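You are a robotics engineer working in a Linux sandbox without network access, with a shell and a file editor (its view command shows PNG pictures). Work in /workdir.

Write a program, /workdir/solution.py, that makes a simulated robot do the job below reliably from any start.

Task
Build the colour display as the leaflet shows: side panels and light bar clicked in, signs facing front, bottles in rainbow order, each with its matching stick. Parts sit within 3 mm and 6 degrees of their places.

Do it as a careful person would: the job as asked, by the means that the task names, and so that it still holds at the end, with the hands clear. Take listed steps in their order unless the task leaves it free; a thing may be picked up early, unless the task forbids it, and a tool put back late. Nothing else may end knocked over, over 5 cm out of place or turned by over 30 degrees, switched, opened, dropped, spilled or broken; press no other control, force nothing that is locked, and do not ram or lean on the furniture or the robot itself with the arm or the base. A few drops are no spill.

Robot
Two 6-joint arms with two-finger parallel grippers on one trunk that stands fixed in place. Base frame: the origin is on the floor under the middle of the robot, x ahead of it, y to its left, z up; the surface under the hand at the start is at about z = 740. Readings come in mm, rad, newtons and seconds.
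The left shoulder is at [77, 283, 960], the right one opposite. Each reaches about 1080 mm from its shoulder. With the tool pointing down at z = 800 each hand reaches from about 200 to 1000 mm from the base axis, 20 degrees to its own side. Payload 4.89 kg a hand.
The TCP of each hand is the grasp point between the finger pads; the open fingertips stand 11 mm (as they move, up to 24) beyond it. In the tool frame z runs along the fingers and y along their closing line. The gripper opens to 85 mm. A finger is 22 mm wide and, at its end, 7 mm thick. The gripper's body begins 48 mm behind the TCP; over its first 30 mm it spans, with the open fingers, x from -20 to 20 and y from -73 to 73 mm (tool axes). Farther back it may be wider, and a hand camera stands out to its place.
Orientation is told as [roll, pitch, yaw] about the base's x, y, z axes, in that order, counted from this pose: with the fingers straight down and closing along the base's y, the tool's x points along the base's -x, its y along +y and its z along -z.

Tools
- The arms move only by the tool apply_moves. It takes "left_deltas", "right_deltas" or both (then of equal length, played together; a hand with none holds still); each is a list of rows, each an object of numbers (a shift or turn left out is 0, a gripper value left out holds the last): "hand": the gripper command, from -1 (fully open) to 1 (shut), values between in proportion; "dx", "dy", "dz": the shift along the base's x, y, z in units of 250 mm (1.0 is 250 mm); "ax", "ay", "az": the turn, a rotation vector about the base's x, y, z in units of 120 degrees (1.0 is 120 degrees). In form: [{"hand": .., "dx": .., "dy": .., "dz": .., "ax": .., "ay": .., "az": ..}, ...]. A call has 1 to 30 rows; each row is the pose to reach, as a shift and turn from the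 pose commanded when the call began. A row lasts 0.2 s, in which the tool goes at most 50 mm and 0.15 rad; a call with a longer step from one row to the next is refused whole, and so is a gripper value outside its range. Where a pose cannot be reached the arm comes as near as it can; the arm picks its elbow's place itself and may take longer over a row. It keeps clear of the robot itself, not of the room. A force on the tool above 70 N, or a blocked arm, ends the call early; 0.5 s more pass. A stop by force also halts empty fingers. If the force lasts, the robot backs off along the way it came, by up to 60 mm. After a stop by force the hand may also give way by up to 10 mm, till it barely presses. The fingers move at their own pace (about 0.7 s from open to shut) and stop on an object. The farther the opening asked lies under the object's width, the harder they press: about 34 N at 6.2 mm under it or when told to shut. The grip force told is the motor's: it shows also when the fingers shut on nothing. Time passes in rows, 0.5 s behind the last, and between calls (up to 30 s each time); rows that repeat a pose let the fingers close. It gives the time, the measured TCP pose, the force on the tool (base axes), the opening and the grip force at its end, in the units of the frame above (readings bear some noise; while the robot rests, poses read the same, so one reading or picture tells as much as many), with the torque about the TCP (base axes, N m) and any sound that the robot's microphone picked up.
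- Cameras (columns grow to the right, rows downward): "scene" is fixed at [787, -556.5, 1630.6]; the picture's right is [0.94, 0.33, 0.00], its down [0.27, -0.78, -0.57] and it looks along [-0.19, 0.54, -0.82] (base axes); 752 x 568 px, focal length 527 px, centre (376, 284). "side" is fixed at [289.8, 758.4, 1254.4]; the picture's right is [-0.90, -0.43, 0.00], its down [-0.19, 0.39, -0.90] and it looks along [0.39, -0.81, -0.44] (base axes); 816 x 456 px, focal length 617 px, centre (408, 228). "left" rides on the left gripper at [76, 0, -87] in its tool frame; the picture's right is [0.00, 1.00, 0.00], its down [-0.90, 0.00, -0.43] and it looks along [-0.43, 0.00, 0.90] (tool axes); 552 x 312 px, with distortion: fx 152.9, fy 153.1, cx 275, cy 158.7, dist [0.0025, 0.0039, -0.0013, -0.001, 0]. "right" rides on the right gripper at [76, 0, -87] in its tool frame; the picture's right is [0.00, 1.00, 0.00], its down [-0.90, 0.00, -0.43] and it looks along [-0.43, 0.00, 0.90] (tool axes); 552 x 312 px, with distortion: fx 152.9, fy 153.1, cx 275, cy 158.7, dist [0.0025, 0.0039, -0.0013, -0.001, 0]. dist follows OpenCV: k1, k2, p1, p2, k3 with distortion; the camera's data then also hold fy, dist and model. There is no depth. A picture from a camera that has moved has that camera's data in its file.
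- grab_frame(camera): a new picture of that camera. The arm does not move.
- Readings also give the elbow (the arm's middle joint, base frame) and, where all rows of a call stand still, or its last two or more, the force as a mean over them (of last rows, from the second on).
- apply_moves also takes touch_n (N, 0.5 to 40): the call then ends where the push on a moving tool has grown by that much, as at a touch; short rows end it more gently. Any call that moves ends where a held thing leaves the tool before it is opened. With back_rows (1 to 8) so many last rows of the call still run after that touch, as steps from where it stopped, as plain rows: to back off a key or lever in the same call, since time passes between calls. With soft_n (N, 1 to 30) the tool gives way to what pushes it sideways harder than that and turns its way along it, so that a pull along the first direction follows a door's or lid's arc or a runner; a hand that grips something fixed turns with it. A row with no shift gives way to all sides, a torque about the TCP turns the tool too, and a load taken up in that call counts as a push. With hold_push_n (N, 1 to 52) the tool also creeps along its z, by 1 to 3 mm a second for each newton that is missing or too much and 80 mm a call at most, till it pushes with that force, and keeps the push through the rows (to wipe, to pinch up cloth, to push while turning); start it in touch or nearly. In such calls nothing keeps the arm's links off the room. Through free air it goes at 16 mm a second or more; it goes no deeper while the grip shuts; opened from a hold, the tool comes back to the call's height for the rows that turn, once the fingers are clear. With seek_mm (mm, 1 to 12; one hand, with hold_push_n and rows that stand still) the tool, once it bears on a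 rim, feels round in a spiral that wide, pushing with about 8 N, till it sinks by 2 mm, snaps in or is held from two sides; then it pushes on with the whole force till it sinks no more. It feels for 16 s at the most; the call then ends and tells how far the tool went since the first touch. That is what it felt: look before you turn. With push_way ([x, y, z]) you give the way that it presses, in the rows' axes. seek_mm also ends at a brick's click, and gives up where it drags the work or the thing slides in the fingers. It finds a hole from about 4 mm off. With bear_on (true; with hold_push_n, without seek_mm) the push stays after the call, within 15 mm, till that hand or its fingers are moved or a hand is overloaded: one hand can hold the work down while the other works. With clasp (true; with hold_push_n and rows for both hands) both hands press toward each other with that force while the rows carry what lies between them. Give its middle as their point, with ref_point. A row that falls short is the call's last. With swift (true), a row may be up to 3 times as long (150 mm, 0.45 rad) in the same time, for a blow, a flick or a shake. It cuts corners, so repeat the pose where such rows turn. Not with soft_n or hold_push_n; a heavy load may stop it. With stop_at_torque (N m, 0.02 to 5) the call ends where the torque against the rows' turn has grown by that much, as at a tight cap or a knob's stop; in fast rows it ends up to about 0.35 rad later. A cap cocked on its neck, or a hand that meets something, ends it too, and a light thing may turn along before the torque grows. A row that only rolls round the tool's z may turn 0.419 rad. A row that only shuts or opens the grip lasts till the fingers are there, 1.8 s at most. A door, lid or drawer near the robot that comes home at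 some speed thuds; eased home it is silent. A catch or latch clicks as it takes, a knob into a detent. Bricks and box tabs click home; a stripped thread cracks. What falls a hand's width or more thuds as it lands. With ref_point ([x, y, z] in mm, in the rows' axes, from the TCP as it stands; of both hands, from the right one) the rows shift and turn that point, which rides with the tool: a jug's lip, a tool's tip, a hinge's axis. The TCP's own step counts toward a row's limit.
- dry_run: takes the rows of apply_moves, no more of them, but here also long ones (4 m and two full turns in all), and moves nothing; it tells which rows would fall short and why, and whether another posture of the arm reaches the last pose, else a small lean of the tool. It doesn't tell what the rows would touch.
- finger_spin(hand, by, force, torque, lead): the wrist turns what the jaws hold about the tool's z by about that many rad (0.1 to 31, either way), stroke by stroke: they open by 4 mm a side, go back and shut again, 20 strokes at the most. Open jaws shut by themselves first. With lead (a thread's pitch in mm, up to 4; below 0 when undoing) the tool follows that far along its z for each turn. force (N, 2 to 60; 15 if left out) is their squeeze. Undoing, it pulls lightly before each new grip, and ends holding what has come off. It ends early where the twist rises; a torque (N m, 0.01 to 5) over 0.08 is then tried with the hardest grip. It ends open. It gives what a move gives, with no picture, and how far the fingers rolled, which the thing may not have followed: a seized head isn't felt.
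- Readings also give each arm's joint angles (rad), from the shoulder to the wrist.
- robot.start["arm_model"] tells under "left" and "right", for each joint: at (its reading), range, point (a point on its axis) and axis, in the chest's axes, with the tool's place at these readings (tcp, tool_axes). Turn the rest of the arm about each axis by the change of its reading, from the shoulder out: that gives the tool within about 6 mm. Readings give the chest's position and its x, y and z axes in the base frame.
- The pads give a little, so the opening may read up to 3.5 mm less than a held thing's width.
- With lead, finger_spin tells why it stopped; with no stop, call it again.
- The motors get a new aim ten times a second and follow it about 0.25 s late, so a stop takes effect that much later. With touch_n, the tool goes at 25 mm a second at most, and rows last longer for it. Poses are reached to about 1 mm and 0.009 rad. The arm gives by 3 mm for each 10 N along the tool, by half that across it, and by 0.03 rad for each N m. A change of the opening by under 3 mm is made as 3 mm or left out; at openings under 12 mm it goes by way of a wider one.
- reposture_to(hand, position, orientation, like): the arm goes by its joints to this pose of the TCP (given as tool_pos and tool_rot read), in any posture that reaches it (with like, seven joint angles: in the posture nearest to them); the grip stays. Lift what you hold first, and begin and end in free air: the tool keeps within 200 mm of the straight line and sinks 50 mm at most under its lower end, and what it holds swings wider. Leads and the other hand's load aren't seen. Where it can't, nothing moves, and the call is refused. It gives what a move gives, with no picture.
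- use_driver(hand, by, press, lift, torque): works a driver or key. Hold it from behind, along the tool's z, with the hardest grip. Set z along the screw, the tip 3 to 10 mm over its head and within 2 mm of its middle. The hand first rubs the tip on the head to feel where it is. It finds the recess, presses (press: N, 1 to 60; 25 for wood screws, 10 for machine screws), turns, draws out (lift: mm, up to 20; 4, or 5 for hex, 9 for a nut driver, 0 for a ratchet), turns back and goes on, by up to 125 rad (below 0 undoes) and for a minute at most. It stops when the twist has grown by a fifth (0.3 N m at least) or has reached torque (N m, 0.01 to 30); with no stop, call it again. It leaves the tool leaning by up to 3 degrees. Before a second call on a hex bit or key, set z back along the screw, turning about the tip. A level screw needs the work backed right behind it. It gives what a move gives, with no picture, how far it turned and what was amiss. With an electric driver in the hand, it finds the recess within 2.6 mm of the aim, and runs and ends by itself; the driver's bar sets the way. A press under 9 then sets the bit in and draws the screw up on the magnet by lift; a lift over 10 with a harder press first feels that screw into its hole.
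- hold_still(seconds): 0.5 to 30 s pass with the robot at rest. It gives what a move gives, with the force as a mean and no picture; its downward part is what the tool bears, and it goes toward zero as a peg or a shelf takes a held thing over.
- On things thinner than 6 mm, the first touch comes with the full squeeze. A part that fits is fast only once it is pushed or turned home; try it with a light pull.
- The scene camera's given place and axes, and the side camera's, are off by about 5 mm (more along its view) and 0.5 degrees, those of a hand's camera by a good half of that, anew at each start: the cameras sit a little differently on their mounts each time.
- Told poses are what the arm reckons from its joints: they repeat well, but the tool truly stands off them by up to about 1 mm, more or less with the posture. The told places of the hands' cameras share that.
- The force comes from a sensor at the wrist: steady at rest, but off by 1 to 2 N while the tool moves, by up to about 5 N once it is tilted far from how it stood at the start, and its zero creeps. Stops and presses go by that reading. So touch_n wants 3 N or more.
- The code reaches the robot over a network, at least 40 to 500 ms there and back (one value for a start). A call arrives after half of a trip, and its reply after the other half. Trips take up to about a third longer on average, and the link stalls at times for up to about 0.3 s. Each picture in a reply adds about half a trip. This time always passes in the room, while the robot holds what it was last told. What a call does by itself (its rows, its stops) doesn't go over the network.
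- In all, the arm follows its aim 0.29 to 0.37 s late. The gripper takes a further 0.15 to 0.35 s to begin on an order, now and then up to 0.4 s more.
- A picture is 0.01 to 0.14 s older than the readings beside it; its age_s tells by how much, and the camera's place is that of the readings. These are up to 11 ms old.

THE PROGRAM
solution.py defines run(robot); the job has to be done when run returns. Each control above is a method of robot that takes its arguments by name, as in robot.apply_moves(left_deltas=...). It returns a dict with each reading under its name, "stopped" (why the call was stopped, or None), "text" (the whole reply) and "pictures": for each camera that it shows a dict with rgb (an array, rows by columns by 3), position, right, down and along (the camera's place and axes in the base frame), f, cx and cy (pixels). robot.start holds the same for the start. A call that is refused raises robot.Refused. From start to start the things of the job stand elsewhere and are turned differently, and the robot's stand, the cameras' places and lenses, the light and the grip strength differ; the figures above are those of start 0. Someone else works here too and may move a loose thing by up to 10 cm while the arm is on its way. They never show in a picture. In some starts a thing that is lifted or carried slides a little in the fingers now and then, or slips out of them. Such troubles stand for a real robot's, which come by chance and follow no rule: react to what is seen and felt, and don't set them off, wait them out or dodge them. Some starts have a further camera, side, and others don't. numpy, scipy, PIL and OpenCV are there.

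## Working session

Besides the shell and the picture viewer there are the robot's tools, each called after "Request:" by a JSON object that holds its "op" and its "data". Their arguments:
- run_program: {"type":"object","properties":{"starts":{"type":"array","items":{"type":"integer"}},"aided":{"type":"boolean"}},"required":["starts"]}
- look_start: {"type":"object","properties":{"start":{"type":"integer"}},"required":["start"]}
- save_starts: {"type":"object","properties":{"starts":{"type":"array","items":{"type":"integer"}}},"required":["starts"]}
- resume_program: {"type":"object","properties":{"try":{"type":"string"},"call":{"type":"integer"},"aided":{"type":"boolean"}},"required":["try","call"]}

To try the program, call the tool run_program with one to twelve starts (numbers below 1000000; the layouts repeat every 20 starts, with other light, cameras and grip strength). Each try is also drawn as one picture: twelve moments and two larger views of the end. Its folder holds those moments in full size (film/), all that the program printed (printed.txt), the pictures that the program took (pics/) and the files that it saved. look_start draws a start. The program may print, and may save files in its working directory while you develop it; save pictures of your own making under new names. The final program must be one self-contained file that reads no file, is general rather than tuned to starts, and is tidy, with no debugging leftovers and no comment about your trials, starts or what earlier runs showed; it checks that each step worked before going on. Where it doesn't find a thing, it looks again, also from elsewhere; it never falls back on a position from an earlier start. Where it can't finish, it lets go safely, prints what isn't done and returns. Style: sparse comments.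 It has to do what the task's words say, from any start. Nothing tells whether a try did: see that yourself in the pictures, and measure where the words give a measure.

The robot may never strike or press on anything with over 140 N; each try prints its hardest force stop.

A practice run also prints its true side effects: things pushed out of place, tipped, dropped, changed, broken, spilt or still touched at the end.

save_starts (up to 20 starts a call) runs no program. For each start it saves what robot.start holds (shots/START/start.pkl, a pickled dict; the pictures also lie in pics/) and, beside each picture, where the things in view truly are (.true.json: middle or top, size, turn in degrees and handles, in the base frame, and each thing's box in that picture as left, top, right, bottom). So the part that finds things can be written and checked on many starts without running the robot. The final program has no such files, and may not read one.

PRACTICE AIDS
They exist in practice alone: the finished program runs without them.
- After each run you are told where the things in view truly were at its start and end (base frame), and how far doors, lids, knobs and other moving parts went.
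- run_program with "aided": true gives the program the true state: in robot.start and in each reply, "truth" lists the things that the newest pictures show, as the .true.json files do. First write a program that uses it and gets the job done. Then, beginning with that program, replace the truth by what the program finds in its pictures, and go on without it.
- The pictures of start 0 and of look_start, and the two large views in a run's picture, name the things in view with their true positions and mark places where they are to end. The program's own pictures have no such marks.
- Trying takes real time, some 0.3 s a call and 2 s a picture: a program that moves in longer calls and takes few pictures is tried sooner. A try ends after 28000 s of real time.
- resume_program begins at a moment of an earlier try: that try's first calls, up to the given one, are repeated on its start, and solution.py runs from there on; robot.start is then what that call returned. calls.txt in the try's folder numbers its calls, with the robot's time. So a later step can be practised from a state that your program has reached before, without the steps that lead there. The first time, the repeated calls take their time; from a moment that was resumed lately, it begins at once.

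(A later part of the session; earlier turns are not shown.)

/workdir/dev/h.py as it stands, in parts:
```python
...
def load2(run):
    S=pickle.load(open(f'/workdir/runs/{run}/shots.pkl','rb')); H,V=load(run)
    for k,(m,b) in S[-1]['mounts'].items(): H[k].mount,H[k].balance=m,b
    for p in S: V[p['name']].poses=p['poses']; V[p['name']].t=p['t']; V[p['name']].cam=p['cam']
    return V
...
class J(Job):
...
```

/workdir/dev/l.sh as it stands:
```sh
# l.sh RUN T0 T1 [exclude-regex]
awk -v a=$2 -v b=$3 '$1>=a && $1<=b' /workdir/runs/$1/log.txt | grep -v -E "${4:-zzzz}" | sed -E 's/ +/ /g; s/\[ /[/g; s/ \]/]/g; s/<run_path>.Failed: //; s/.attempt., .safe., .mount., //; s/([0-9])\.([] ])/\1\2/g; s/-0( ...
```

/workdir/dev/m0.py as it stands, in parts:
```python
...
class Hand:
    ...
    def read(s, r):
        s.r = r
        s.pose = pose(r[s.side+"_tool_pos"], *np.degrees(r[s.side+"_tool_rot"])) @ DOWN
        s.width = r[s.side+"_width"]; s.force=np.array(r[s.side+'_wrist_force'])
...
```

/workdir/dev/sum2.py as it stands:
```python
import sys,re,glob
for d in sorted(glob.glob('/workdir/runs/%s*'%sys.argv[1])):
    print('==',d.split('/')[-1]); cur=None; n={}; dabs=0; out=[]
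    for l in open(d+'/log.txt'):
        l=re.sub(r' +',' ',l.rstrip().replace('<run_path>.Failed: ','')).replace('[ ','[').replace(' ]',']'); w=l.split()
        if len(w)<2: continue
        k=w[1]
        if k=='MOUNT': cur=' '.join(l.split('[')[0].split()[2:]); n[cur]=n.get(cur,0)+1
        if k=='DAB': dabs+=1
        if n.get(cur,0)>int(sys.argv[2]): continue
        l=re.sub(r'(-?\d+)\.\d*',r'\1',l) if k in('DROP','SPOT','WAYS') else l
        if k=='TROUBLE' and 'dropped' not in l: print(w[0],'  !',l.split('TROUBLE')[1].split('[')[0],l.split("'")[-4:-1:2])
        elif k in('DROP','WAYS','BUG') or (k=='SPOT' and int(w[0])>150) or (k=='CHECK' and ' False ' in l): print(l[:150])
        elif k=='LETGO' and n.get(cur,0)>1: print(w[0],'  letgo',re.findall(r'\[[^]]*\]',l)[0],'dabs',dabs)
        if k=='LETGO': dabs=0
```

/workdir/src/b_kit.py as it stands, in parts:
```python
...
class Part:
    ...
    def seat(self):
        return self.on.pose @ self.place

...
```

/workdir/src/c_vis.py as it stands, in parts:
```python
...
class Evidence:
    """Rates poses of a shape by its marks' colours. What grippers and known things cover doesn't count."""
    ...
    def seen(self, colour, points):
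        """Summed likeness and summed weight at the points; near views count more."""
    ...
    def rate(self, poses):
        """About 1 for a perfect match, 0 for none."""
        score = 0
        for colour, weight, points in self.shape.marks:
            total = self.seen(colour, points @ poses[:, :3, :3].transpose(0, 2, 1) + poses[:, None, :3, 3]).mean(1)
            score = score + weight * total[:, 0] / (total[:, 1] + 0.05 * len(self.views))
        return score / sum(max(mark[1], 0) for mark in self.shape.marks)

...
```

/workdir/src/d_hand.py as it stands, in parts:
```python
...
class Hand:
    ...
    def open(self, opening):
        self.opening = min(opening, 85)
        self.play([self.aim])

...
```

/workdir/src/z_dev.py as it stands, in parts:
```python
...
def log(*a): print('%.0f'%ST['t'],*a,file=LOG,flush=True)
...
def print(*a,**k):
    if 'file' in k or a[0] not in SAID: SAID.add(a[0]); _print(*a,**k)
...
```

```bash
cd /workdir; cat > /tmp/a.py <<'E'
import sys,re; sys.path.insert(0,'dev')
exec(open('dev/h.py').read())
for run in ['022_start20','022_start25','022_start27','022_start28','022_start30','022_start31','021_start34','022_start36']:
    V=load2(run); L=open(f'runs/{run}/log.txt').read().split('\n'); out={}; seen=set()
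    for i,l in enumerate(L):
        w=l.split()
        if len(w)>1 and w[1]=='CHECK':
            name=' '.join(l.split('[')[0].split()[2:-1]); ids=eval(re.findall(r'\[[^]]*\]',L[i-1])[0])
            if (name,len(ids)) in seen: continue
            seen.add((name,len(ids)))
            j=J(V,min(ids[-1]+(len(ids)>1),len(V)-1)); p=PARTS[name]; vs=[V[k] for k in ids]
            sh=max(float(x.split()[-1]) for x in L[i-len(p.leans):i])
            r=Evidence(p.shape,vs,[]).rate(p.seat[None])[0]
            out.setdefault((type(p).__name__,len(ids)),[]).append('%.2f/%.2f'%(sh,r))
    print(run)
    for n in (1,4): print('  ',n,*['%s %s'%(k[0],' '.join(sorted(v)[:2])) for k,v in out.items() if k[1]==n],sep=' | ')
E
python3 /tmp/a.py; grep -h "DAB light bar\|PRESS" runs/022_start2[05]/log.txt | cut -c1-150
```

```text
022_start20
   | 1 | Panel 0.67/0.68 0.70/0.67 | Bar 0.54/0.64 | Shelf 0.89/0.82 | Header 0.75/0.16 | Bottle 0.54/0.45 0.59/0.47 | Stick 0.54/0.42 0.78/0.30 | Sign 0.46/0.13
   | 4 | Panel 0.68/0.10 0.76/0.07 | Bottle 0.72/0.63 0.73/0.60 | Stick 0.61/0.57 0.72/0.32 | Bar 0.72/0.06 | Header 0.84/0.71 | Sign 0.58/0.25 | Shelf 0.96/0.50
022_start25
   | 1 | Panel 0.65/0.63 0.67/0.69 | Bar 0.63/0.55 | Shelf 0.95/0.86 | Header 0.86/0.11 | Bottle 0.58/0.45 0.61/0.40 | Stick 0.56/0.24 0.77/0.43 | Sign 0.47/0.17
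   | 4 | Panel 0.64/0.08 0.77/0.08 | Bottle 0.69/0.65 0.72/0.60 | Stick 0.68/0.63 0.71/0.55 | Bar 0.69/0.03 | Header 0.83/0.71 | Sign 0.63/0.29 | Shelf 0.99/0.53
022_start27
   | 1 | Panel 0.72/0.68 0.73/0.69 | Bar 0.48/0.64 | Shelf 0.96/0.83 | Header 0.77/0.25 | Bottle 0.60/0.48 0.65/0.55 | Stick 0.53/0.37 0.80/0.42 | Sign 0.32/0.10
   | 4 | Panel 0.68/0.06 0.73/0.09 | Bottle 0.70/0.60 0.72/0.66 | Stick 0.53/0.57 0.69/0.21 | Bar 0.74/0.09 | Header 0.88/0.72 | Sign 0.67/0.37 | Shelf 0.98/0.50
022_start28
   | 1 | Panel 0.68/0.68 0.86/0.69 | Bar 0.63/0.60 | Shelf 0.95/0.89 | Header 0.90/0.18 | Bottle 0.67/0.51 0.71/0.46 | Stick 0.69/0.11 0.76/0.48 | Sign 0.30/0.12
   | 4 | Panel 0.79/0.10 0.80/0.10 | Bottle 0.70/0.66 0.72/0.58 | Stick 0.64/0.62 0.73/0.58 | Bar 0.72/0.03 | Header 0.83/0.72 | Sign 0.68/0.33 | Shelf 0.98/0.50
022_start30
   | 1 | Panel 0.64/0.67 0.73/0.68 | Bar 0.54/0.63 | Shelf 0.94/0.85 | Header 0.57/0.10 | Bottle 0.70/0.58 0.72/0.46 | Stick 0.51/0.37 0.77/0.32 | Sign 0.03/0.00
   | 4 | Panel 0.68/0.06 0.78/0.09 | Bottle 0.09/0.02 0.60/0.66 | Stick 0.32/0.10 0.61/0.10 | Bar 0.69/0.02 | Header 0.85/0.61 | Sign 0.66/0.45 | Shelf 0.98/0.49
022_start31
   | 1 | Panel 0.62/0.69 0.71/0.68 | Bar 0.54/0.64 | Shelf 0.93/0.88 | Header 0.71/0.31 | Bottle 0.62/0.47 0.66/0.50 | Stick 0.46/0.41 0.81/0.21 | Sign 0.45/0.15
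   | 4 | Panel 0.64/0.07 0.72/0.09 | Bottle 0.70/0.64 0.74/0.59 | Stick 0.64/0.60 0.69/0.28 | Bar 0.73/0.20 | Header 0.79/0.72 | Sign 0.66/0.41 | Shelf 0.98/0.50
021_start34
   | 1 | Panel 0.71/0.67 0.79/0.66 | Bar 0.54/0.67 | Shelf 0.95/0.82 | Header 0.83/0.19 | Bottle 0.68/0.47 0.73/0.52 | Stick 0.72/0.53 0.78/0.32 | Sign 0.39/0.10
   | 4 | Bar 0.61/0.27 | Bottle 0.71/0.61 0.72/0.63 | Stick 0.61/0.61 0.73/0.27 | Header 0.87/0.70 | Panel 0.82/0.10 0.84/0.07 | Sign 0.61/0.24 | Shelf 0.97/0.47
022_start36
   | 1 | Panel 0.65/0.67 0.66/0.68 | Bar 0.59/0.67 | Shelf 0.18/0.41 | Bottle 0.65/0.41 0.77/0.52 | Stick 0.84/0.32 0.88/0.53 | Sign 0.20/0.04
   | 4 | Stick 0.37/0.08 0.50/0.07 | Bar 0.41/0.78 | Bottle 0.81/0.57 0.82/0.49 | Panel 0.74/0.52 0.79/0.57 | Sign 0.58/0.19
143   PRESS 24 [-4.4  3.7 24.2] [ 735.4 -127.8  827.4]
173   PRESS 24 [-6.1 -0.4 25.1] [734.9 128.3 828.2]
207   DAB light bar [0. 0.] [-0.3  0.6  0.8  0.1  0.3  0. ] [-0.2  1.1  1.2] 
210   PRESS 24 [-5.1  0.1 23.2] [737.4   1.  792.2]
222   PRESS 50 [-12.1  -3.4  50.6] [736.8   1.2 804.7]
196   PRESS 24 [-6.3  3.7 24.3] [634.7  77.7 828.8]
237   DAB light bar [0. 0.] [ 0.   0.9  1.6 -0.2 -0.2  0. ] [-0.5 -0.1  0.5] 
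239   PRESS 24 [-7.9 -1.2 24.1] [637.5 -48.6 791.5]
```

```bash
cd /workdir; bash dev/l.sh 022_start36 250 308; grep -h "fit fit_grip white" runs/02[12]*/log.txt runs/017*/log.txt | cut -c1-100; grep -h "MOVED" runs/02[12]_start{20,25,27,28,31,34}/log.txt runs/01[57]*/log.txt 2>/dev/null | grep -v stick | cut -c1-100 | head -20
```

```text
256 fit follow_board white [37, 38] [0.4 0 0 0 0 0] 0.99
256 fit measure white [37, 38] [0.3 0.3 -0.1 0 -0.1 0.1] 0.97
262 GRIP right shelf 56.2 [132.1 1 -0.1 0 -0.1 0.3] [0 0 22.3 0.1 0 90] ERR [0.5 -0.4 -0.1] tilt 0/0.1
264 SAYS right stopped in row 4 (right hand): the held thing left the tool; the commanded pose is now the measured one
264 TROUBLE it left the fingers ['take', 'shift', 'play', 'read']
266 MOUNT shelf [131.9 0.9 20 0.1 -0.2 0.4]
266 SEEK shelf
275 fit follow_board white [39, 40, 41] [-0.1 -0.3 0.1 0 0 0] 0.96
275 search [([831.0, -48.0, 749.0, 0.0, 0.0, 180.0], 0.94), ([831.0, -49.0, 749.0, -0.0, -0.0, -0.0], 0.94), ([832.0, -78.0, 749.0, 0.0, 0.0, -179.0], 0.68)]
275 fit measure white [39, 40, 41] [2.1 2.2 -0.4 0 -0.1 0.5] 0.44
275 fit measure white [39, 40, 41] [-2 -2.1 -0.3 0 0 0.5] 0.99
275 search [([826.0, -54.0, 837.0, 2.0, 1.0, -94.0], 0.74), ([826.0, -55.0, 838.0, -2.0, -1.0, 87.0], 0.7), ([818.0, -58.0, 769.0, -11.0, -6.0, -172.0], 0.69)]
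275 fit measure white [39, 40, 41] [0.1 -0.7 -0.2 0.4 -0.3 1] 0.13
275 fit measure white [39, 40, 41] [-0.1 -0.6 0 0.3 0.6 -0.1] 0.14
275 fit measure white [39, 40, 41] [-0.5 -0.8 0.4 -0.2 2.2 -0.1] 0.14
275 fit measure white [39, 40, 41] [-0.5 -0.2 0.3 0.2 0.3 -0.5] 0.14
275 fit measure white [39, 40, 41] [1.4 -0.7 0.8 -0.4 -4.3 -0.1] 0.14
275 fit measure white [39, 40, 41] [0.5 -1.7 1 -0.4 -0.3 0] 0.15
275 fit measure white [39, 40, 41] [0 -0.9 0.3 -0.2 0.2 -0.2] 0.15
275 fit measure white [39, 40, 41] [-0.1 -0.1 0.3 -0.3 0.1 0.2] 0.16
275 fit measure white [39, 40, 41] [-0.2 0.3 0.7 -1.1 -0.5 0.5] 0.09
275 fit measure white [39, 40, 41] [-0.7 -1.1 1.1 0.1 -0.1 -0.2] 0.11
275 fit measure white [39, 40, 41] [0.3 -1 -0.3 1.1 -1.3 -0.2] 0.14
275 fit measure white [39, 40, 41] [0.2 -0.1 -0.2 0.9 -0.4 -0.3] 0.13
275 fit measure white [39, 40, 41] [-0.1 -0.5 -0.7 0.5 -0.6 -0.3] 0.12
275 fit measure white [39, 40, 41] [-0.2 -0.5 -0.6 0.2 0.1 -0.4] 0.13
275 fit measure white [39, 40, 41] [0 0 0.1 0 -0.1 -0.5] 0.13
275 fit measure white [39, 40, 41] [-0.3 -0.1 -0.6 0.2 0 -1.1] 0.12
275 fit measure white [39, 40, 41] [0.2 -2.8 -3.7 1.9 2.2 0.4] 0.19
275 fit measure white [39, 40, 41] [1 -1 -1.4 -0.3 0.1 0.2] 0.10
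275 fit measure white [39, 40, 41] [0.2 -2.7 -0.1 0.8 2.9 -0.6] 0.22
275 fit measure white [39, 40, 41] [1 0.2 -0.3 -0.7 0.1 1.2] 0.10
275 fit measure white [39, 40, 41] [2 2.4 2.9 2.7 -2.9 2.7] 0.17
275 fit measure white [39, 40, 41] [0.8 5.8 4 0.1 0.2 0.8] 0.34
275 fit measure white [39, 40, 41] [3.4 0.5 -0.3 0 2.4 2.9] 0.78
275 fit measure white [39, 40, 41] [0.2 0 0.3 0 0.8 0] 0.74
275 fit measure white [39, 40, 41] [0.2 1.7 -2.6 -2.1 1.8 -1.1] 0.29
275 fit measure white [39, 40, 41] [-0.4 -0.1 -1 1.2 2.1 0.1] 0.26
275 fit measure white [39, 40, 41] [-0.4 0.5 0.8 -0.2 5.1 -0.2] 0.30
275 fit measure white [39, 40, 41] [-0.7 -0.2 -0.6 1.3 2.2 0.3] 0.26
275 fit measure white [39, 40, 41] [1.2 -5.4 4.9 -2.9 1.3 1.2] 0.14
275 fit measure white [39, 40, 41] [1 -0.8 0.5 -0.2 0 0.5] 0.15
275 fit measure white [39, 40, 41] [0.6 -0.1 -0.1 0 -1.2 0.1] 0.15
275 fit measure white [39, 40, 41] [-0.2 0 0.1 -0.2 -0.1 0] 0.15
275 SPOT shelf True [131.7 0.9 -0.3 0 0 0.7] ERR [0 -0.7 -0.2] tilt 0/0.0
286 fit follow_board white [42, 43] [0 0.4 -0.3 0 0 0] 0.99
286 fit measure white [42, 43] [0.1 0.4 -0.1 0 0 0.1] 0.98
287 MOVED upper display shelf [6 30 0] -89.0 0
292 MOVED upper display shelf [-6 1 0] -91.0 0
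292 GRIP right shelf 56.6 [131.8 0.9 -0.1 0 0 0.8] [0 0 22.3 0 0 90] ERR [0.1 -31.3 -0.3] tilt 0/0.1
296 fit follow_board white [44] [-0.1 -0.1 0.1 0 0 0] 0.98
296 fit fit_grip white [44] [0 -0.1 -0.3 0.4 0.1 -0.7] 0.31
296 fit fit_grip white [44] [0 0 3.2 0.2 0.1 -0.7] 0.32
296 fit fit_grip white [44] [0.3 -0.1 6.4 0.9 -0.4 -0.5] 0.30
296 fit fit_grip white [44] [1.3 -0.6 1.9 -0.3 -2.8 -0.1] 0.15
296 fit fit_grip white [44] [1.6 -0.5 4.7 -0.3 -3 -0.1] 0.14
296 HELD shelf [0 0 22.3 0 0 90] ERR [-0.3 -30.9 0.8] tilt 0/0.2
302 DAB shelf [0 0] [0.1 0.2 4.7 0.6 -0.1 -0.1] [0.8 0.6 -2.1] ERR [0.3 -30.8 -1.5] tilt 5/0.6
303 LETGO shelf [-0.1 0.1 -1.4 0.7 0.1 -0.1] [0.2 0.6 1.7] ERR [0.2 -30.9 -2.6] tilt 7/0.7
305 MOVED upper display shelf [0 -3 -14] -91.0 15
307 fit check white [45] [-0.4 0.1 -0.4 -0.1 -0.3 0.1] 0.18
307 CHECK shelf False [-0.4 0.1 -0.4 -0.1 -0.3 0.1] ERR [-0.2 -27.8 12.4] tilt 15/0.3
307 MOUNT shelf [39.6 0.1 73.6 -0.1 -0.3 0.1]
307 SEEK shelf
377     fit fit_grip white [36] [-0.   0.2  0.   0.1 -0.2 -0. ] 0.93
377     fit fit_grip white [36] [-0.1  0.1  4.   0.1 -0.1 -0. ] 0.94
377     fit fit_grip white [36] [-0.1  0.1  8.   0.1 -0.  -0. ] 0.94
377     fit fit_grip white [36] [ 0.   0.1 11.8  0.  -0.1 -0.1] 0.77
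377     fit fit_grip white [36] [-0.3  0.9  5.7  0.3  0.6 -0. ] 0.26
250     fit fit_grip white [36] [ 0.1  0.1  0.1  0.4 -0.1  0.2] 0.89
250     fit fit_grip white [36] [ 0.1  0.1  4.1  0.4 -0.1  0.2] 0.90
250     fit fit_grip white [36] [ 0.2  0.1  8.1  0.4 -0.1  0.2] 0.90
250     fit fit_grip white [36] [ 0.6 -0.6 10.4 -0.9 -1.  -0.1] 0.65
250     fit fit_grip white [36] [-0.2 -0.   5.6  0.3  0.4 -0. ] 0.31
269     fit fit_grip white [36] [ 0.3 -0.1 -0.2  0.2 -0.4  0.2] 0.96
269     fit fit_grip white [36] [ 0.4 -0.1  3.7  0.2 -0.5  0.2] 0.96
269     fit fit_grip white [36] [ 0.4 -0.1  7.7  0.2 -0.6  0.2] 0.96
269     fit fit_grip white [36] [ 1.4 -0.5  8.8 -1.3 -3.1 -0.1] 0.55
269     fit fit_grip white [36] [ 0.4 -0.3  5.9 -0.6 -0.8  0.1] 0.28
266     fit fit_grip white [36] [ 0.2  0.5  0.  -0.1  0.1  0.2] 0.92
266     fit fit_grip white [36] [ 0.2  0.5  4.  -0.1 -0.1  0.2] 0.93
266     fit fit_grip white [36] [ 0.2  0.5  8.  -0.1 -0.2  0.1] 0.93
266     fit fit_grip white [36] [ 0.3  0.5 12.  -0.1 -0.2  0.1] 0.92
266     fit fit_grip white [36] [ 0.3  0.5 15.8 -0.2 -0.4  0.1] 0.78
296     fit fit_grip white [36] [ 0.2  0.4  0.1 -0.2  0.   0. ] 0.96
296     fit fit_grip white [36] [ 0.2  0.4  4.1 -0.1 -0.1  0. ] 0.96
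296     fit fit_grip white [36] [ 0.2  0.4  8.1 -0.2 -0.2  0. ] 0.96
296     fit fit_grip white [36] [ 0.5  0.3 11.4 -0.7 -0.9 -0.1] 0.73
296     fit fit_grip white [36] [-0.   0.3  7.1 -1.5  0.1 -0.1] 0.30
250     fit fit_grip white [36] [ 0.2  0.   0.2  0.1 -0.2  0.1] 0.92
250     fit fit_grip white [36] [ 0.2  0.   4.3  0.1 -0.4  0.1] 0.92
250     fit fit_grip white [36] [ 0.3  0.   8.3  0.1 -0.4  0.1] 0.93
250     fit fit_grip white [36] [ 0.3  0.  12.2  0.1 -0.4  0.1] 0.93
250     fit fit_grip white [36] [-0.1  0.5  5.4  0.   0.2  0. ] 0.22
256     fit fit_grip white [36] [ 0.2  0.1  0.  -0.2 -0.2 -0.1] 0.94
256     fit fit_grip white [36] [ 0.2  0.1  4.1 -0.2 -0.3 -0.1] 0.93
256     fit fit_grip white [36] [ 0.3  0.1  8.  -0.2 -0.3 -0.1] 0.94
256     fit fit_grip white [36] [ 0.3  0.1 12.  -0.2 -0.3 -0.1] 0.93
256     fit fit_grip white [36] [ 0.5  0.  15.1 -0.9 -1.  -0.2] 0.65
743     fit fit_grip white [128] [ 0.5  0.3  0.3 -0.2 -0.1 -0.2] 0.96
743     fit fit_grip white [128] [ 0.6  0.3  4.3 -0.2 -0.4 -0.2] 0.95
743     fit fit_grip white [128] [ 0.6  0.3  8.3 -0.2 -0.5 -0.2] 0.95
743     fit fit_grip white [128] [ 0.8  0.3 12.1 -0.3 -1.3 -0.2] 0.67
743     fit fit_grip white [128] [ 0.3  0.7  4.5 -0.7 -0.7 -0.3] 0.17
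296     fit fit_grip white [44] [-0.  -0.1 -0.3  0.4  0.1 -0.7] 0.31
296     fit fit_grip white [44] [ 0.  -0.   3.2  0.2  0.1 -0.7] 0.32
296     fit fit_grip white [44] [ 0.3 -0.1  6.4  0.9 -0.4 -0.5] 0.30
296     fit fit_grip white [44] [ 1.3 -0.6  1.9 -0.3 -2.8 -0.1] 0.15
296     fit fit_grip white [44] [ 1.6 -0.5  4.7 -0.3 -3.  -0.1] 0.14
233     fit fit_grip white [36] [ 0.5 -0.1  0.1  0.  -0.1  0.1] 0.95
233     fit fit_grip white [36] [ 0.5 -0.1  4.1  0.  -0.2  0.1] 0.95
233     fit fit_grip white [36] [ 0.5 -0.1  8.1  0.  -0.3  0.1] 0.95
233     fit fit_grip white [36] [ 0.2 -0.1  3.4 -0.9 -0.4  0.1] 0.25
233     fit fit_grip white [36] [ 0.4 -0.   4.3 -1.2 -0.9 -0.1] 0.23
286     fit fit_grip white [39] [ 0.4  0.3 -0.4 -0.  -0.1  0.1] 0.96
286     fit fit_grip white [39] [ 0.4  0.3  3.5 -0.  -0.1  0.1] 0.96
286     fit fit_grip white [39] [ 0.4  0.3  7.5 -0.1 -0.2  0.1] 0.96
286     fit fit_grip white [39] [ 0.9  0.1 10.4 -0.7 -1.7 -0. ] 0.58
286     fit fit_grip white [39] [ 0.6 -0.   7.1 -1.  -1.1 -0. ] 0.25
385     fit fit_grip white [49] [ 0.2 -0.  -0.  -0.  -0.3 -0.1] 0.95
385     fit fit_grip white [49] [ 0.2 -0.   4.  -0.  -0.3 -0.2] 0.95
385     fit fit_grip white [49] [ 0.2 -0.   8.  -0.1 -0.3 -0.2] 0.96
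385     fit fit_grip white [49] [ 0.1 -0.  11.9 -0.1 -0.2 -0.2] 0.94
385     fit fit_grip white [49] [ 1.  -0.5 12.6 -1.8 -2.  -0.4] 0.51
248     fit fit_grip white [36] [ 0.3  0.2 -0.2 -0.  -0.2 -0.1] 0.95
248     fit fit_grip white [36] [ 0.4  0.2  3.8  0.  -0.3 -0.1] 0.95
248     fit fit_grip white [36] [ 0.4  0.2  7.8  0.  -0.4 -0.1] 0.95
248     fit fit_grip white [36] [ 0.7  0.1 11.  -0.5 -1.2 -0.2] 0.68
248     fit fit_grip white [36] [ 1.3 -0.2 10.8 -1.5 -2.7 -0.2] 0.40
344   MOVED header sign [5. 0. 0.] -90.0 6
549   MOVED header sign [-5.  0.  0.] -90.0 0
310   MOVED header sign [-3.  0.  0.] -90.0 2
373   MOVED header sign [5. 0. 0.] -90.0 6
588   MOVED header sign [-5.  0.  0.] -90.0 0
596   MOVED header sign [5. 0. 0.] -90.0 6
612   MOVED header sign [-6.  0.  0.] -90.0 0
306   MOVED header sign [-2.  0.  0.] -90.0 3
307   MOVED header sign [2. 0. 0.] -90.0 0
370   MOVED header sign [ 1.  1. -9.] -90.0 0
599   MOVED header sign [5. 0. 0.] -90.0 6
613   MOVED header sign [-6.  0.  0.] -90.0 0
239   MOVED upper display shelf [ 9. 29.  0.] -90.0 0
```

```bash
cd /workdir; python3 dev/sum2.py 020 3 | cut -c1-140 | head -120
```

```text
== 020_start13
141 DROP right side panel [40 -128 35 -0 0 0]
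159 SPOT right side panel False [40 -128 35 -0 0 0]
202 SPOT right side panel True [16 -126 42 -2 89 -169]
219 WAYS right [16 -126 42 5 89 -161] 0
219   !  it lies where the fingers can't get at it  ['take', 'take_fallen']
229 SPOT right side panel True [16 -126 42 -24 89 168]
238 WAYS right [16 -126 42 16 89 -150] 0
238   !  it lies where the fingers can't get at it  ['take', 'take_fallen']
374 DROP light bar [39 0 36 -0 -0 0]
387 SPOT light bar True [55 -93 37 135 -89 -134]
396 WAYS right [53 -93 38 62 -89 -61] 240 [685 -50 807 0 -1 91] [560 -14 839 45 0 -0] [515 14 840 -45 0 0] 33
410   !  the fingers didn't get it  ['take_fallen', 'close_on']
422 SPOT light bar True [24 -91 32 -167 -71 -10]
431 WAYS right [26 -92 32 -168 -66 -8] 240 [693 -48 796 -23 4 -88] [515 -14 839 45 0 -0] [560 14 840 -45 -0 -0] 95
445   !  the fingers didn't get it  ['take_fallen', 'close_on']
638 DROP blue bottle [-103 319 44 0 0 -0]
649 SPOT blue bottle True [-43 318 15 -166 -84 173] ERR [-0 -0 0] tilt 95/95
659 WAYS left [-42 318 14 -168 -82 175] ERR [0 -0 -1] tilt 95/96 0
659   !  it lies where the fingers can't get at it  ['take', 'take_fallen']
670 SPOT blue bottle True [-42 318 14 -179 -85 -174] ERR [-0 -0 -0] tilt 95/94
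680 WAYS left [-43 318 15 -178 -84 -174] ERR [-0 -0 -0] tilt 95/95 0
680   !  it lies where the fingers can't get at it  ['take', 'take_fallen']
898 DROP purple stick [-26 -55 43 0 -0 -0]
908 SPOT purple stick True [-116 -68 2 4 70 5] ERR [0 -0 0] tilt 70/70
917 WAYS right [-116 -68 2 -1 70 -0] ERR [0 -0 0] tilt 70/70 120 [544 -68 775 -0 -4 1] [537 -26 824 0 -32 90] [537 26 854 0 32 90] 41
943   letgo [-83.8 29.7 40.1 -0. 42.5 89.8] dabs 0
975   letgo [0.7 0.1 0.1 -0.2 -0. -0.3] dabs 1
1077   !  it doesn't go in  ['put', 'put']
1091 SPOT pink stick False [-26 -125 18 0 0 0] ERR [0 -0 12] tilt 1/0
1133 SPOT pink stick True [-25 -125 6 -0 0 -6] ERR [1 -0 0] tilt 1/0
1236 DROP front sign [-47 -20 97 -0 -5 -0]
1248 SPOT front sign True [25 -125 17 -108 -89 83]
1258 WAYS right [20 -122 18 107 -89 -129] 78 [630 -181 786 -0 -0 68] [503 -18 834 45 -0 -0] [572 18 844 -45 -0 -0] 124
1287   !  it is out of reach  ['follow', 'follow']
1293   letgo [-15.1 -15.4 -12.4 0.2 -47.1 -90.5] dabs 0
1311 SPOT front sign True [-59 -41 20 33 -63 -139]
1320 WAYS right [-59 -41 18 29 -61 -135] 120 [545 -21 779 24 0 -13] [514 -13 830 45 0 -0] [561 13 849 -44 -10 -11] 82
1344   letgo [-27.8 -18.9 59.2 14.6 -43.3 -110.9] dabs 0
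1520   !  it doesn't go in  ['put', 'put']
1522   letgo [0.3 -3.4 5.6 -1.5 -6.4 -0.1] dabs 36
3017 SPOT purple bottle True [-26 -36 22 74 19 160] ERR [-0 -0 0] tilt 74/75
3027 WAYS right [-26 -35 22 74 19 160] ERR [0 -0 0] tilt 74/75 1440 [628 -25 794 0 0 76] [540 -21 824 2 -42 88] [541 21 854 -9 -42 -77] 31
3055   letgo [-85.5 9.4 41.5 -7.5 -31.8 -78.4] dabs 44
3088   letgo [0.4 -0.1 0.6 -0. 0. 0.2] dabs 1
3418 DROP orange bottle [31 11 107 -0 -0 0]
3430 SPOT orange bottle False [31 11 107 -0 -0 0] ERR [80 18 102] tilt 71/0
3469 SPOT orange bottle True [-19 8 28 47 -61 -21] ERR [0 -0 0] tilt 71/71
3490 WAYS left [-19 9 28 48 -61 -21] ERR [0 -0 -0] tilt 71/71 0
3490   !  it lies where the fingers can't get at it  ['take', 'take_fallen']
3502 SPOT orange bottle True [-20 9 28 -15 -71 46] ERR [0 -0 -0] tilt 71/72
3513 WAYS left [-20 8 28 -14 -71 46] ERR [0 -0 -0] tilt 71/71 0
3513   !  it lies where the fingers can't get at it  ['take', 'take_fallen']
== 020_start3
173 DROP left side panel [39 127 36 -0 0 0]
183 SPOT left side panel True [59 133 22 -103 5 10]
194 WAYS left [58 133 22 -104 4 10] 240 [704 95 782 -4 1 -80] [532 30 824 13 51 107] [541 -30 853 52 2 -2] 54
233   letgo [-156.4 -49.6 54.2 53. 8.3 6.] dabs 0
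273   letgo [0.2 0.1 -0.1 -0. -0.3 0.] dabs 1
298 DROP light bar [40 -0 35 0 -0 -0]
311 SPOT light bar False [40 -0 35 0 -0 -0]
356 SPOT light bar True [-11 -0 24 -178 89 -178]
374 WAYS right [-10 -0 23 77 89 76] 240 [652 -95 791 0 0 -90] [560 -14 839 45 -0 0] [515 14 840 -45 0 0] 32
403   letgo [-172.7 38.9 57.3 -0.1 44.9 90.] dabs 0
439   letgo [-0.1 -1.1 2.6 -0.6 0.2 -0.4] dabs 1
562 DROP orange bottle [-29 43 101 0 -0 0]
581 SPOT orange bottle False [-29 43 101 0 -0 0] ERR [468 -145 826] tilt 91/0
628 SPOT orange bottle True [-57 433 148 -174 89 -162] ERR [475 252 838] tilt 91/90
641   !  it isn't where it was  ['take', 'take_fallen']
651 SPOT orange bottle False [-57 433 148 -174 89 -162] ERR [475 252 838] tilt 91/90
692 SPOT orange bottle False [-57 433 148 -174 89 -162] ERR [475 252 838] tilt 91/90
692   !  it isn't to be seen  ['mount', 'seek']
956 DROP yellow bottle [-25 -57 107 0 -0 0]
975 SPOT yellow bottle True [-6 48 29 90 0 27] ERR [1 -0 0] tilt 90/90
985 WAYS right [-5 49 29 90 0 25] ERR [0 0 0] tilt 90/90 0
985   !  it lies where the fingers can't get at it  ['take', 'take_fallen']
998 SPOT yellow bottle True [-5 49 28 179 -89 -64] ERR [1 0 -0] tilt 90/90
1008 WAYS right [-5 49 28 150 -89 -34] ERR [1 -0 -0] tilt 90/90 0
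1008   !  it lies where the fingers can't get at it  ['take', 'take_fallen']
1292 DROP green bottle [-26 116 36 -0 0 -0]
1303 SPOT green bottle True [-58 112 15 0 -0 138] ERR [-0 0 -0] tilt 0/0
1331   letgo [0.7 0.3 -0.1 0.3 -0. 0.] dabs 1
1352 DROP blue bottle [-25 46 61 -0 0 0]
1371 SPOT blue bottle False [-25 46 61 -0 0 0] ERR [156 -43 92] tilt 90/0
1418 SPOT blue bottle True [-161 89 -13 -3 -4 -85] ERR [22 1 17] tilt 90/5
1435   !  it isn't where it was  ['mount', 'take']
1452 SPOT blue bottle True [-147 91 4 -177 89 3] ERR [-0 -0 -0] tilt 90/90
1462 WAYS left [-147 91 4 170 89 -7] ERR [-0 -0 -0] tilt 90/90 1440 [489 41 770 -0 -1 2] [533 27 824 10 44 104] [541 -27 853 45 0 -0] 11
1488   letgo [-89.7 23.3 48.5 45.5 7. 7.1] dabs 0
1520   letgo [0. 0.1 -0.6 -0.1 -0. 0.1] dabs 1
1632 DROP blue stick [-65 -148 36 -0 0 -0]
1643 SPOT blue stick True [-18 -217 -0 -0 0 -0] ERR [0 0 0] tilt 1/0
1668   letgo [0.5 0.4 0.3 0.1 -0.1 0.2] dabs 1
1688 DROP purple stick [-68 -67 36 -0 -0 0]
1699 SPOT purple stick True [-31 -199 2 -22 71 88] ERR [-0 1 1] tilt 73/73
1709 WAYS right [-30 -200 1 -21 72 88] ERR [0 0 0] tilt 73/73 120 [608 -230 778 -7 -16 112] [538 -25 831 -0 -40 90] [536 25 849 -0 40 90] 10
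1736   letgo [-85.4 71.1 41.7 -0.2 50.1 89.8] dabs 0
1770   letgo [-0.5 0.2 1.5 -0.1 -0.3 -0.2] dabs 1
1914 DROP front sign [-68 -162 35 -0 -2 -0]
1927 SPOT front sign True [-29 -268 3 40 -89 -41]
1937 WAYS right [-29 -269 1 -5 -89 4] 120 [602 -412 772 1 0 89] [491 -19 836 45 0 -0] [584 19 843 -45 0 0] 105
1969   !  it is out of reach  ['follow', 'follow']
1976   letgo [-3.7 38.9 -11.8 0.4 -39.9 -89.1] dabs 0
1994 SPOT front sign False [-62 38 -3 0 -39 -89]
2042 SPOT front sign True [-72 17 18 80 -72 173]
2059 WAYS right [-72 17 17 76 -72 177] 120 [533 -7 772 4 -2 -16] [514 -13 831 45 0 0] [560 13 849 -44 -10 -11] 30
2084   letgo [-27.7 29.5 60.4 14.8 -43.3 -111.1] dabs 0
2180   !  it doesn't go in  ['put', 'put']
2183   letgo [1. 0.4 13.6 0.1 -5.9 -0.3] dabs 4
3223 SPOT blue stick False [-25 13 7 0 -7 -0] ERR [13 30 29] tilt 90/7
3270 SPOT blue stick True [-38 21 17 175 -89 -93] ERR [-0 -0 1] tilt 90/90
3287 WAYS right [-38 21 17 -173 -89 -104] ERR [-0 -0 1] tilt 90/90 0
3287   !  it lies where the fingers can't get at it  ['take', 'take_fallen']
== 020_start4
182 DROP left side panel [56 171 33 0 -0 -0]
193 SPOT left side panel True [69 200 4 -78 7 142]
204 WAYS left [69 200 4 -78 8 141] 24 [615 99 775 11 -41 -136] [435 34 852 -19 -58 -68] [439 -34 868 60 5 -3] 312
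221   !  the fingers didn't get it  ['take_fallen', 'close_on']
235 SPOT left side panel True [74 193 5 -76 10 135]
246 WAYS left [74 192 6 -78 11 134] 140 [615 91 776 -12 26 39] [433 31 841 13 51 107] [440 -31 864 52 2 -2] 188
```

```bash
cd /workdir; bash dev/l.sh 020_start3 1937 2185 "fit |search" | cut -c1-150 | head -60; ls runs/020_start3 runs/020_start13
```

```text
1937 WAYS right [-29.4 -269.1 1.7 -5.3 -89.3 4.3] 120 [602 -412 772 1 0 89] [491 -19 836 45 0 0] [584 19 843 -45 0 0] 105
1948 STOP right [-0.2 0.1 0.7] [0 0.02 4.12]
1950 GRIP right front sign 27.9 [-29.4 -269.1 1.7 -5.3 -89.3 4.3] [22.4 -93 14.1 89.9 0 90.1] 
1967 OFF left [583.6 17.7 848.1 -40 -0.9 1.3] [-0.57 1.2 4.02] [-0.01 0 0]
1968 OFF left [583.6 17.7 848.1 -40 -0.9 1.3] [0.23 0.7 4.62] [-0.01 -0.01 0]
1969 TROUBLE it is out of reach ['take', 'take_fallen', 'pass_over', 'follow', 'follow']
1976 MOVED red tester stick [2 0 -1] -90.0 6
1976 MOVED yellow tester stick [3 0 -1] -90.0 6
1976 MOVED blue tester stick [-9 -21 -1] -79.0 39
1976 LETGO front sign [-3.7 38.9 -11.8 0.4 -39.9 -89.1] [0.2 1.2 -0.5] 
1978 MOVED blue tester stick [-1 -5 -4] -77.0 49
1980 MOUNT front sign [-62.7 38.9 -3.8 0.4 -39.9 -89.1]
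1980 SEEK front sign
1994 SPOT front sign False [-62.7 38.9 -3.8 0.4 -39.9 -89.1] 
2042 SPOT front sign True [-72.5 17.1 18.7 80.2 -72.7 173.9] 
2059 WAYS right [-72.7 17.4 17.8 76.3 -72.1 177.6] 120 [533 -7 772 4 -2 -16] [514 -13 831 45 0 0] [560 13 849 -44 -10 -11] 30
2068 STOP right [0 0.4 0.6] [-0.46 0.12 5.53]
2070 GRIP right front sign 27.9 [-72.7 17.4 17.8 76.3 -72.1 177.6] [20 -43 14.4 90 -0.2 104.8] 
2071 MOVED upper display shelf [0 0 2] -90.0 3
2071 MOVED header sign [9 0 0] -90.0 9
2071 MOVED red tester bottle [2 0 2] -115.0 3
2071 MOVED red tester stick [3 0 2] -90.0 9
2071 MOVED orange tester stick [5 0 1] -90.0 9
2071 MOVED yellow tester stick [2 0 2] -90.0 9
2076 MOVED upper display shelf [-1 0 -2] -90.0 0
2076 MOVED header sign [-10 0 0] -90.0 0
2076 MOVED red tester bottle [-3 0 -3] -117.0 0
2076 MOVED red tester stick [-4 0 -3] -90.0 6
2076 MOVED orange tester stick [-4 0 -3] -90.0 6
2076 MOVED yellow tester stick [-4 0 -3] -90.0 6
2076 MOVED blue tester bottle [-2 -10 2] 53.0 17
2080 MOVED blue tester stick [-8 -3 -22] -27.0 90
2084 GRIP left front sign 4.7 [-86.7 29.5 68.4 14.8 -43.3 -111.1] [0 0 45.5 0 0 90] 
2084 LETGO front sign [-27.7 29.5 60.4 14.8 -43.3 -111.1] [0.8 0 0.9] 
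2098 MOVED blue tester bottle [1 8 -2] 55.0 0
2109 HELD front sign [0.1 -1.1 42.8 0.4 -1.1 90.2] 
2109 INSPECT front sign [0.1 -1.1 42.8 0.4 -1.1 90.2] 
2116 DAB front sign [0 0] [0.1 -0.5 15.9 -0.1 -5.9 -0.1] [1.1 1.9 1.1] 
2129 HELD front sign [0 -1.4 44 0.7 -0.2 90.3] 
2129 INSPECT front sign [0 -1.4 44 0.7 -0.2 90.3] 
2133 DAB front sign [0 0] [0 0 14.2 0 -5.8 -0.2] [0.2 1.3 1.2] 
2146 HELD front sign [-0.2 -1.5 44.6 0.8 -0.1 90.4] 
2146 INSPECT front sign [-0.2 -1.5 44.6 0.8 -0.1 90.4] 
2151 DAB front sign [0 0] [0.5 -0.9 13.9 0 -5.9 -0.2] [-0.2 1.4 1.2] 
2163 HELD front sign [-0.1 -1.6 44.2 0.8 -0.2 90.4] 
2163 INSPECT front sign [-0.1 -1.6 44.2 0.8 -0.2 90.4] 
2168 DAB front sign [0 0] [0.3 -0.2 14 0 -5.9 -0.2] [0.4 1.5 1.3] 
2180 HELD front sign [-0.2 -1.7 44.7 0.8 0 90.4] 
2180 INSPECT front sign [-0.2 -1.7 44.7 0.8 0 90.4] 
2180 TROUBLE it doesn't go in ['put', 'put']
2183 LETGO front sign [1 0.4 13.6 0.1 -5.9 -0.3] [-0.1 1.3 1.2] 
runs/020_start13:
calls.txt
film.png
log.txt
printed.txt
solution.py

runs/020_start3:
calls.txt
film.png
log.txt
printed.txt
solution.py
```

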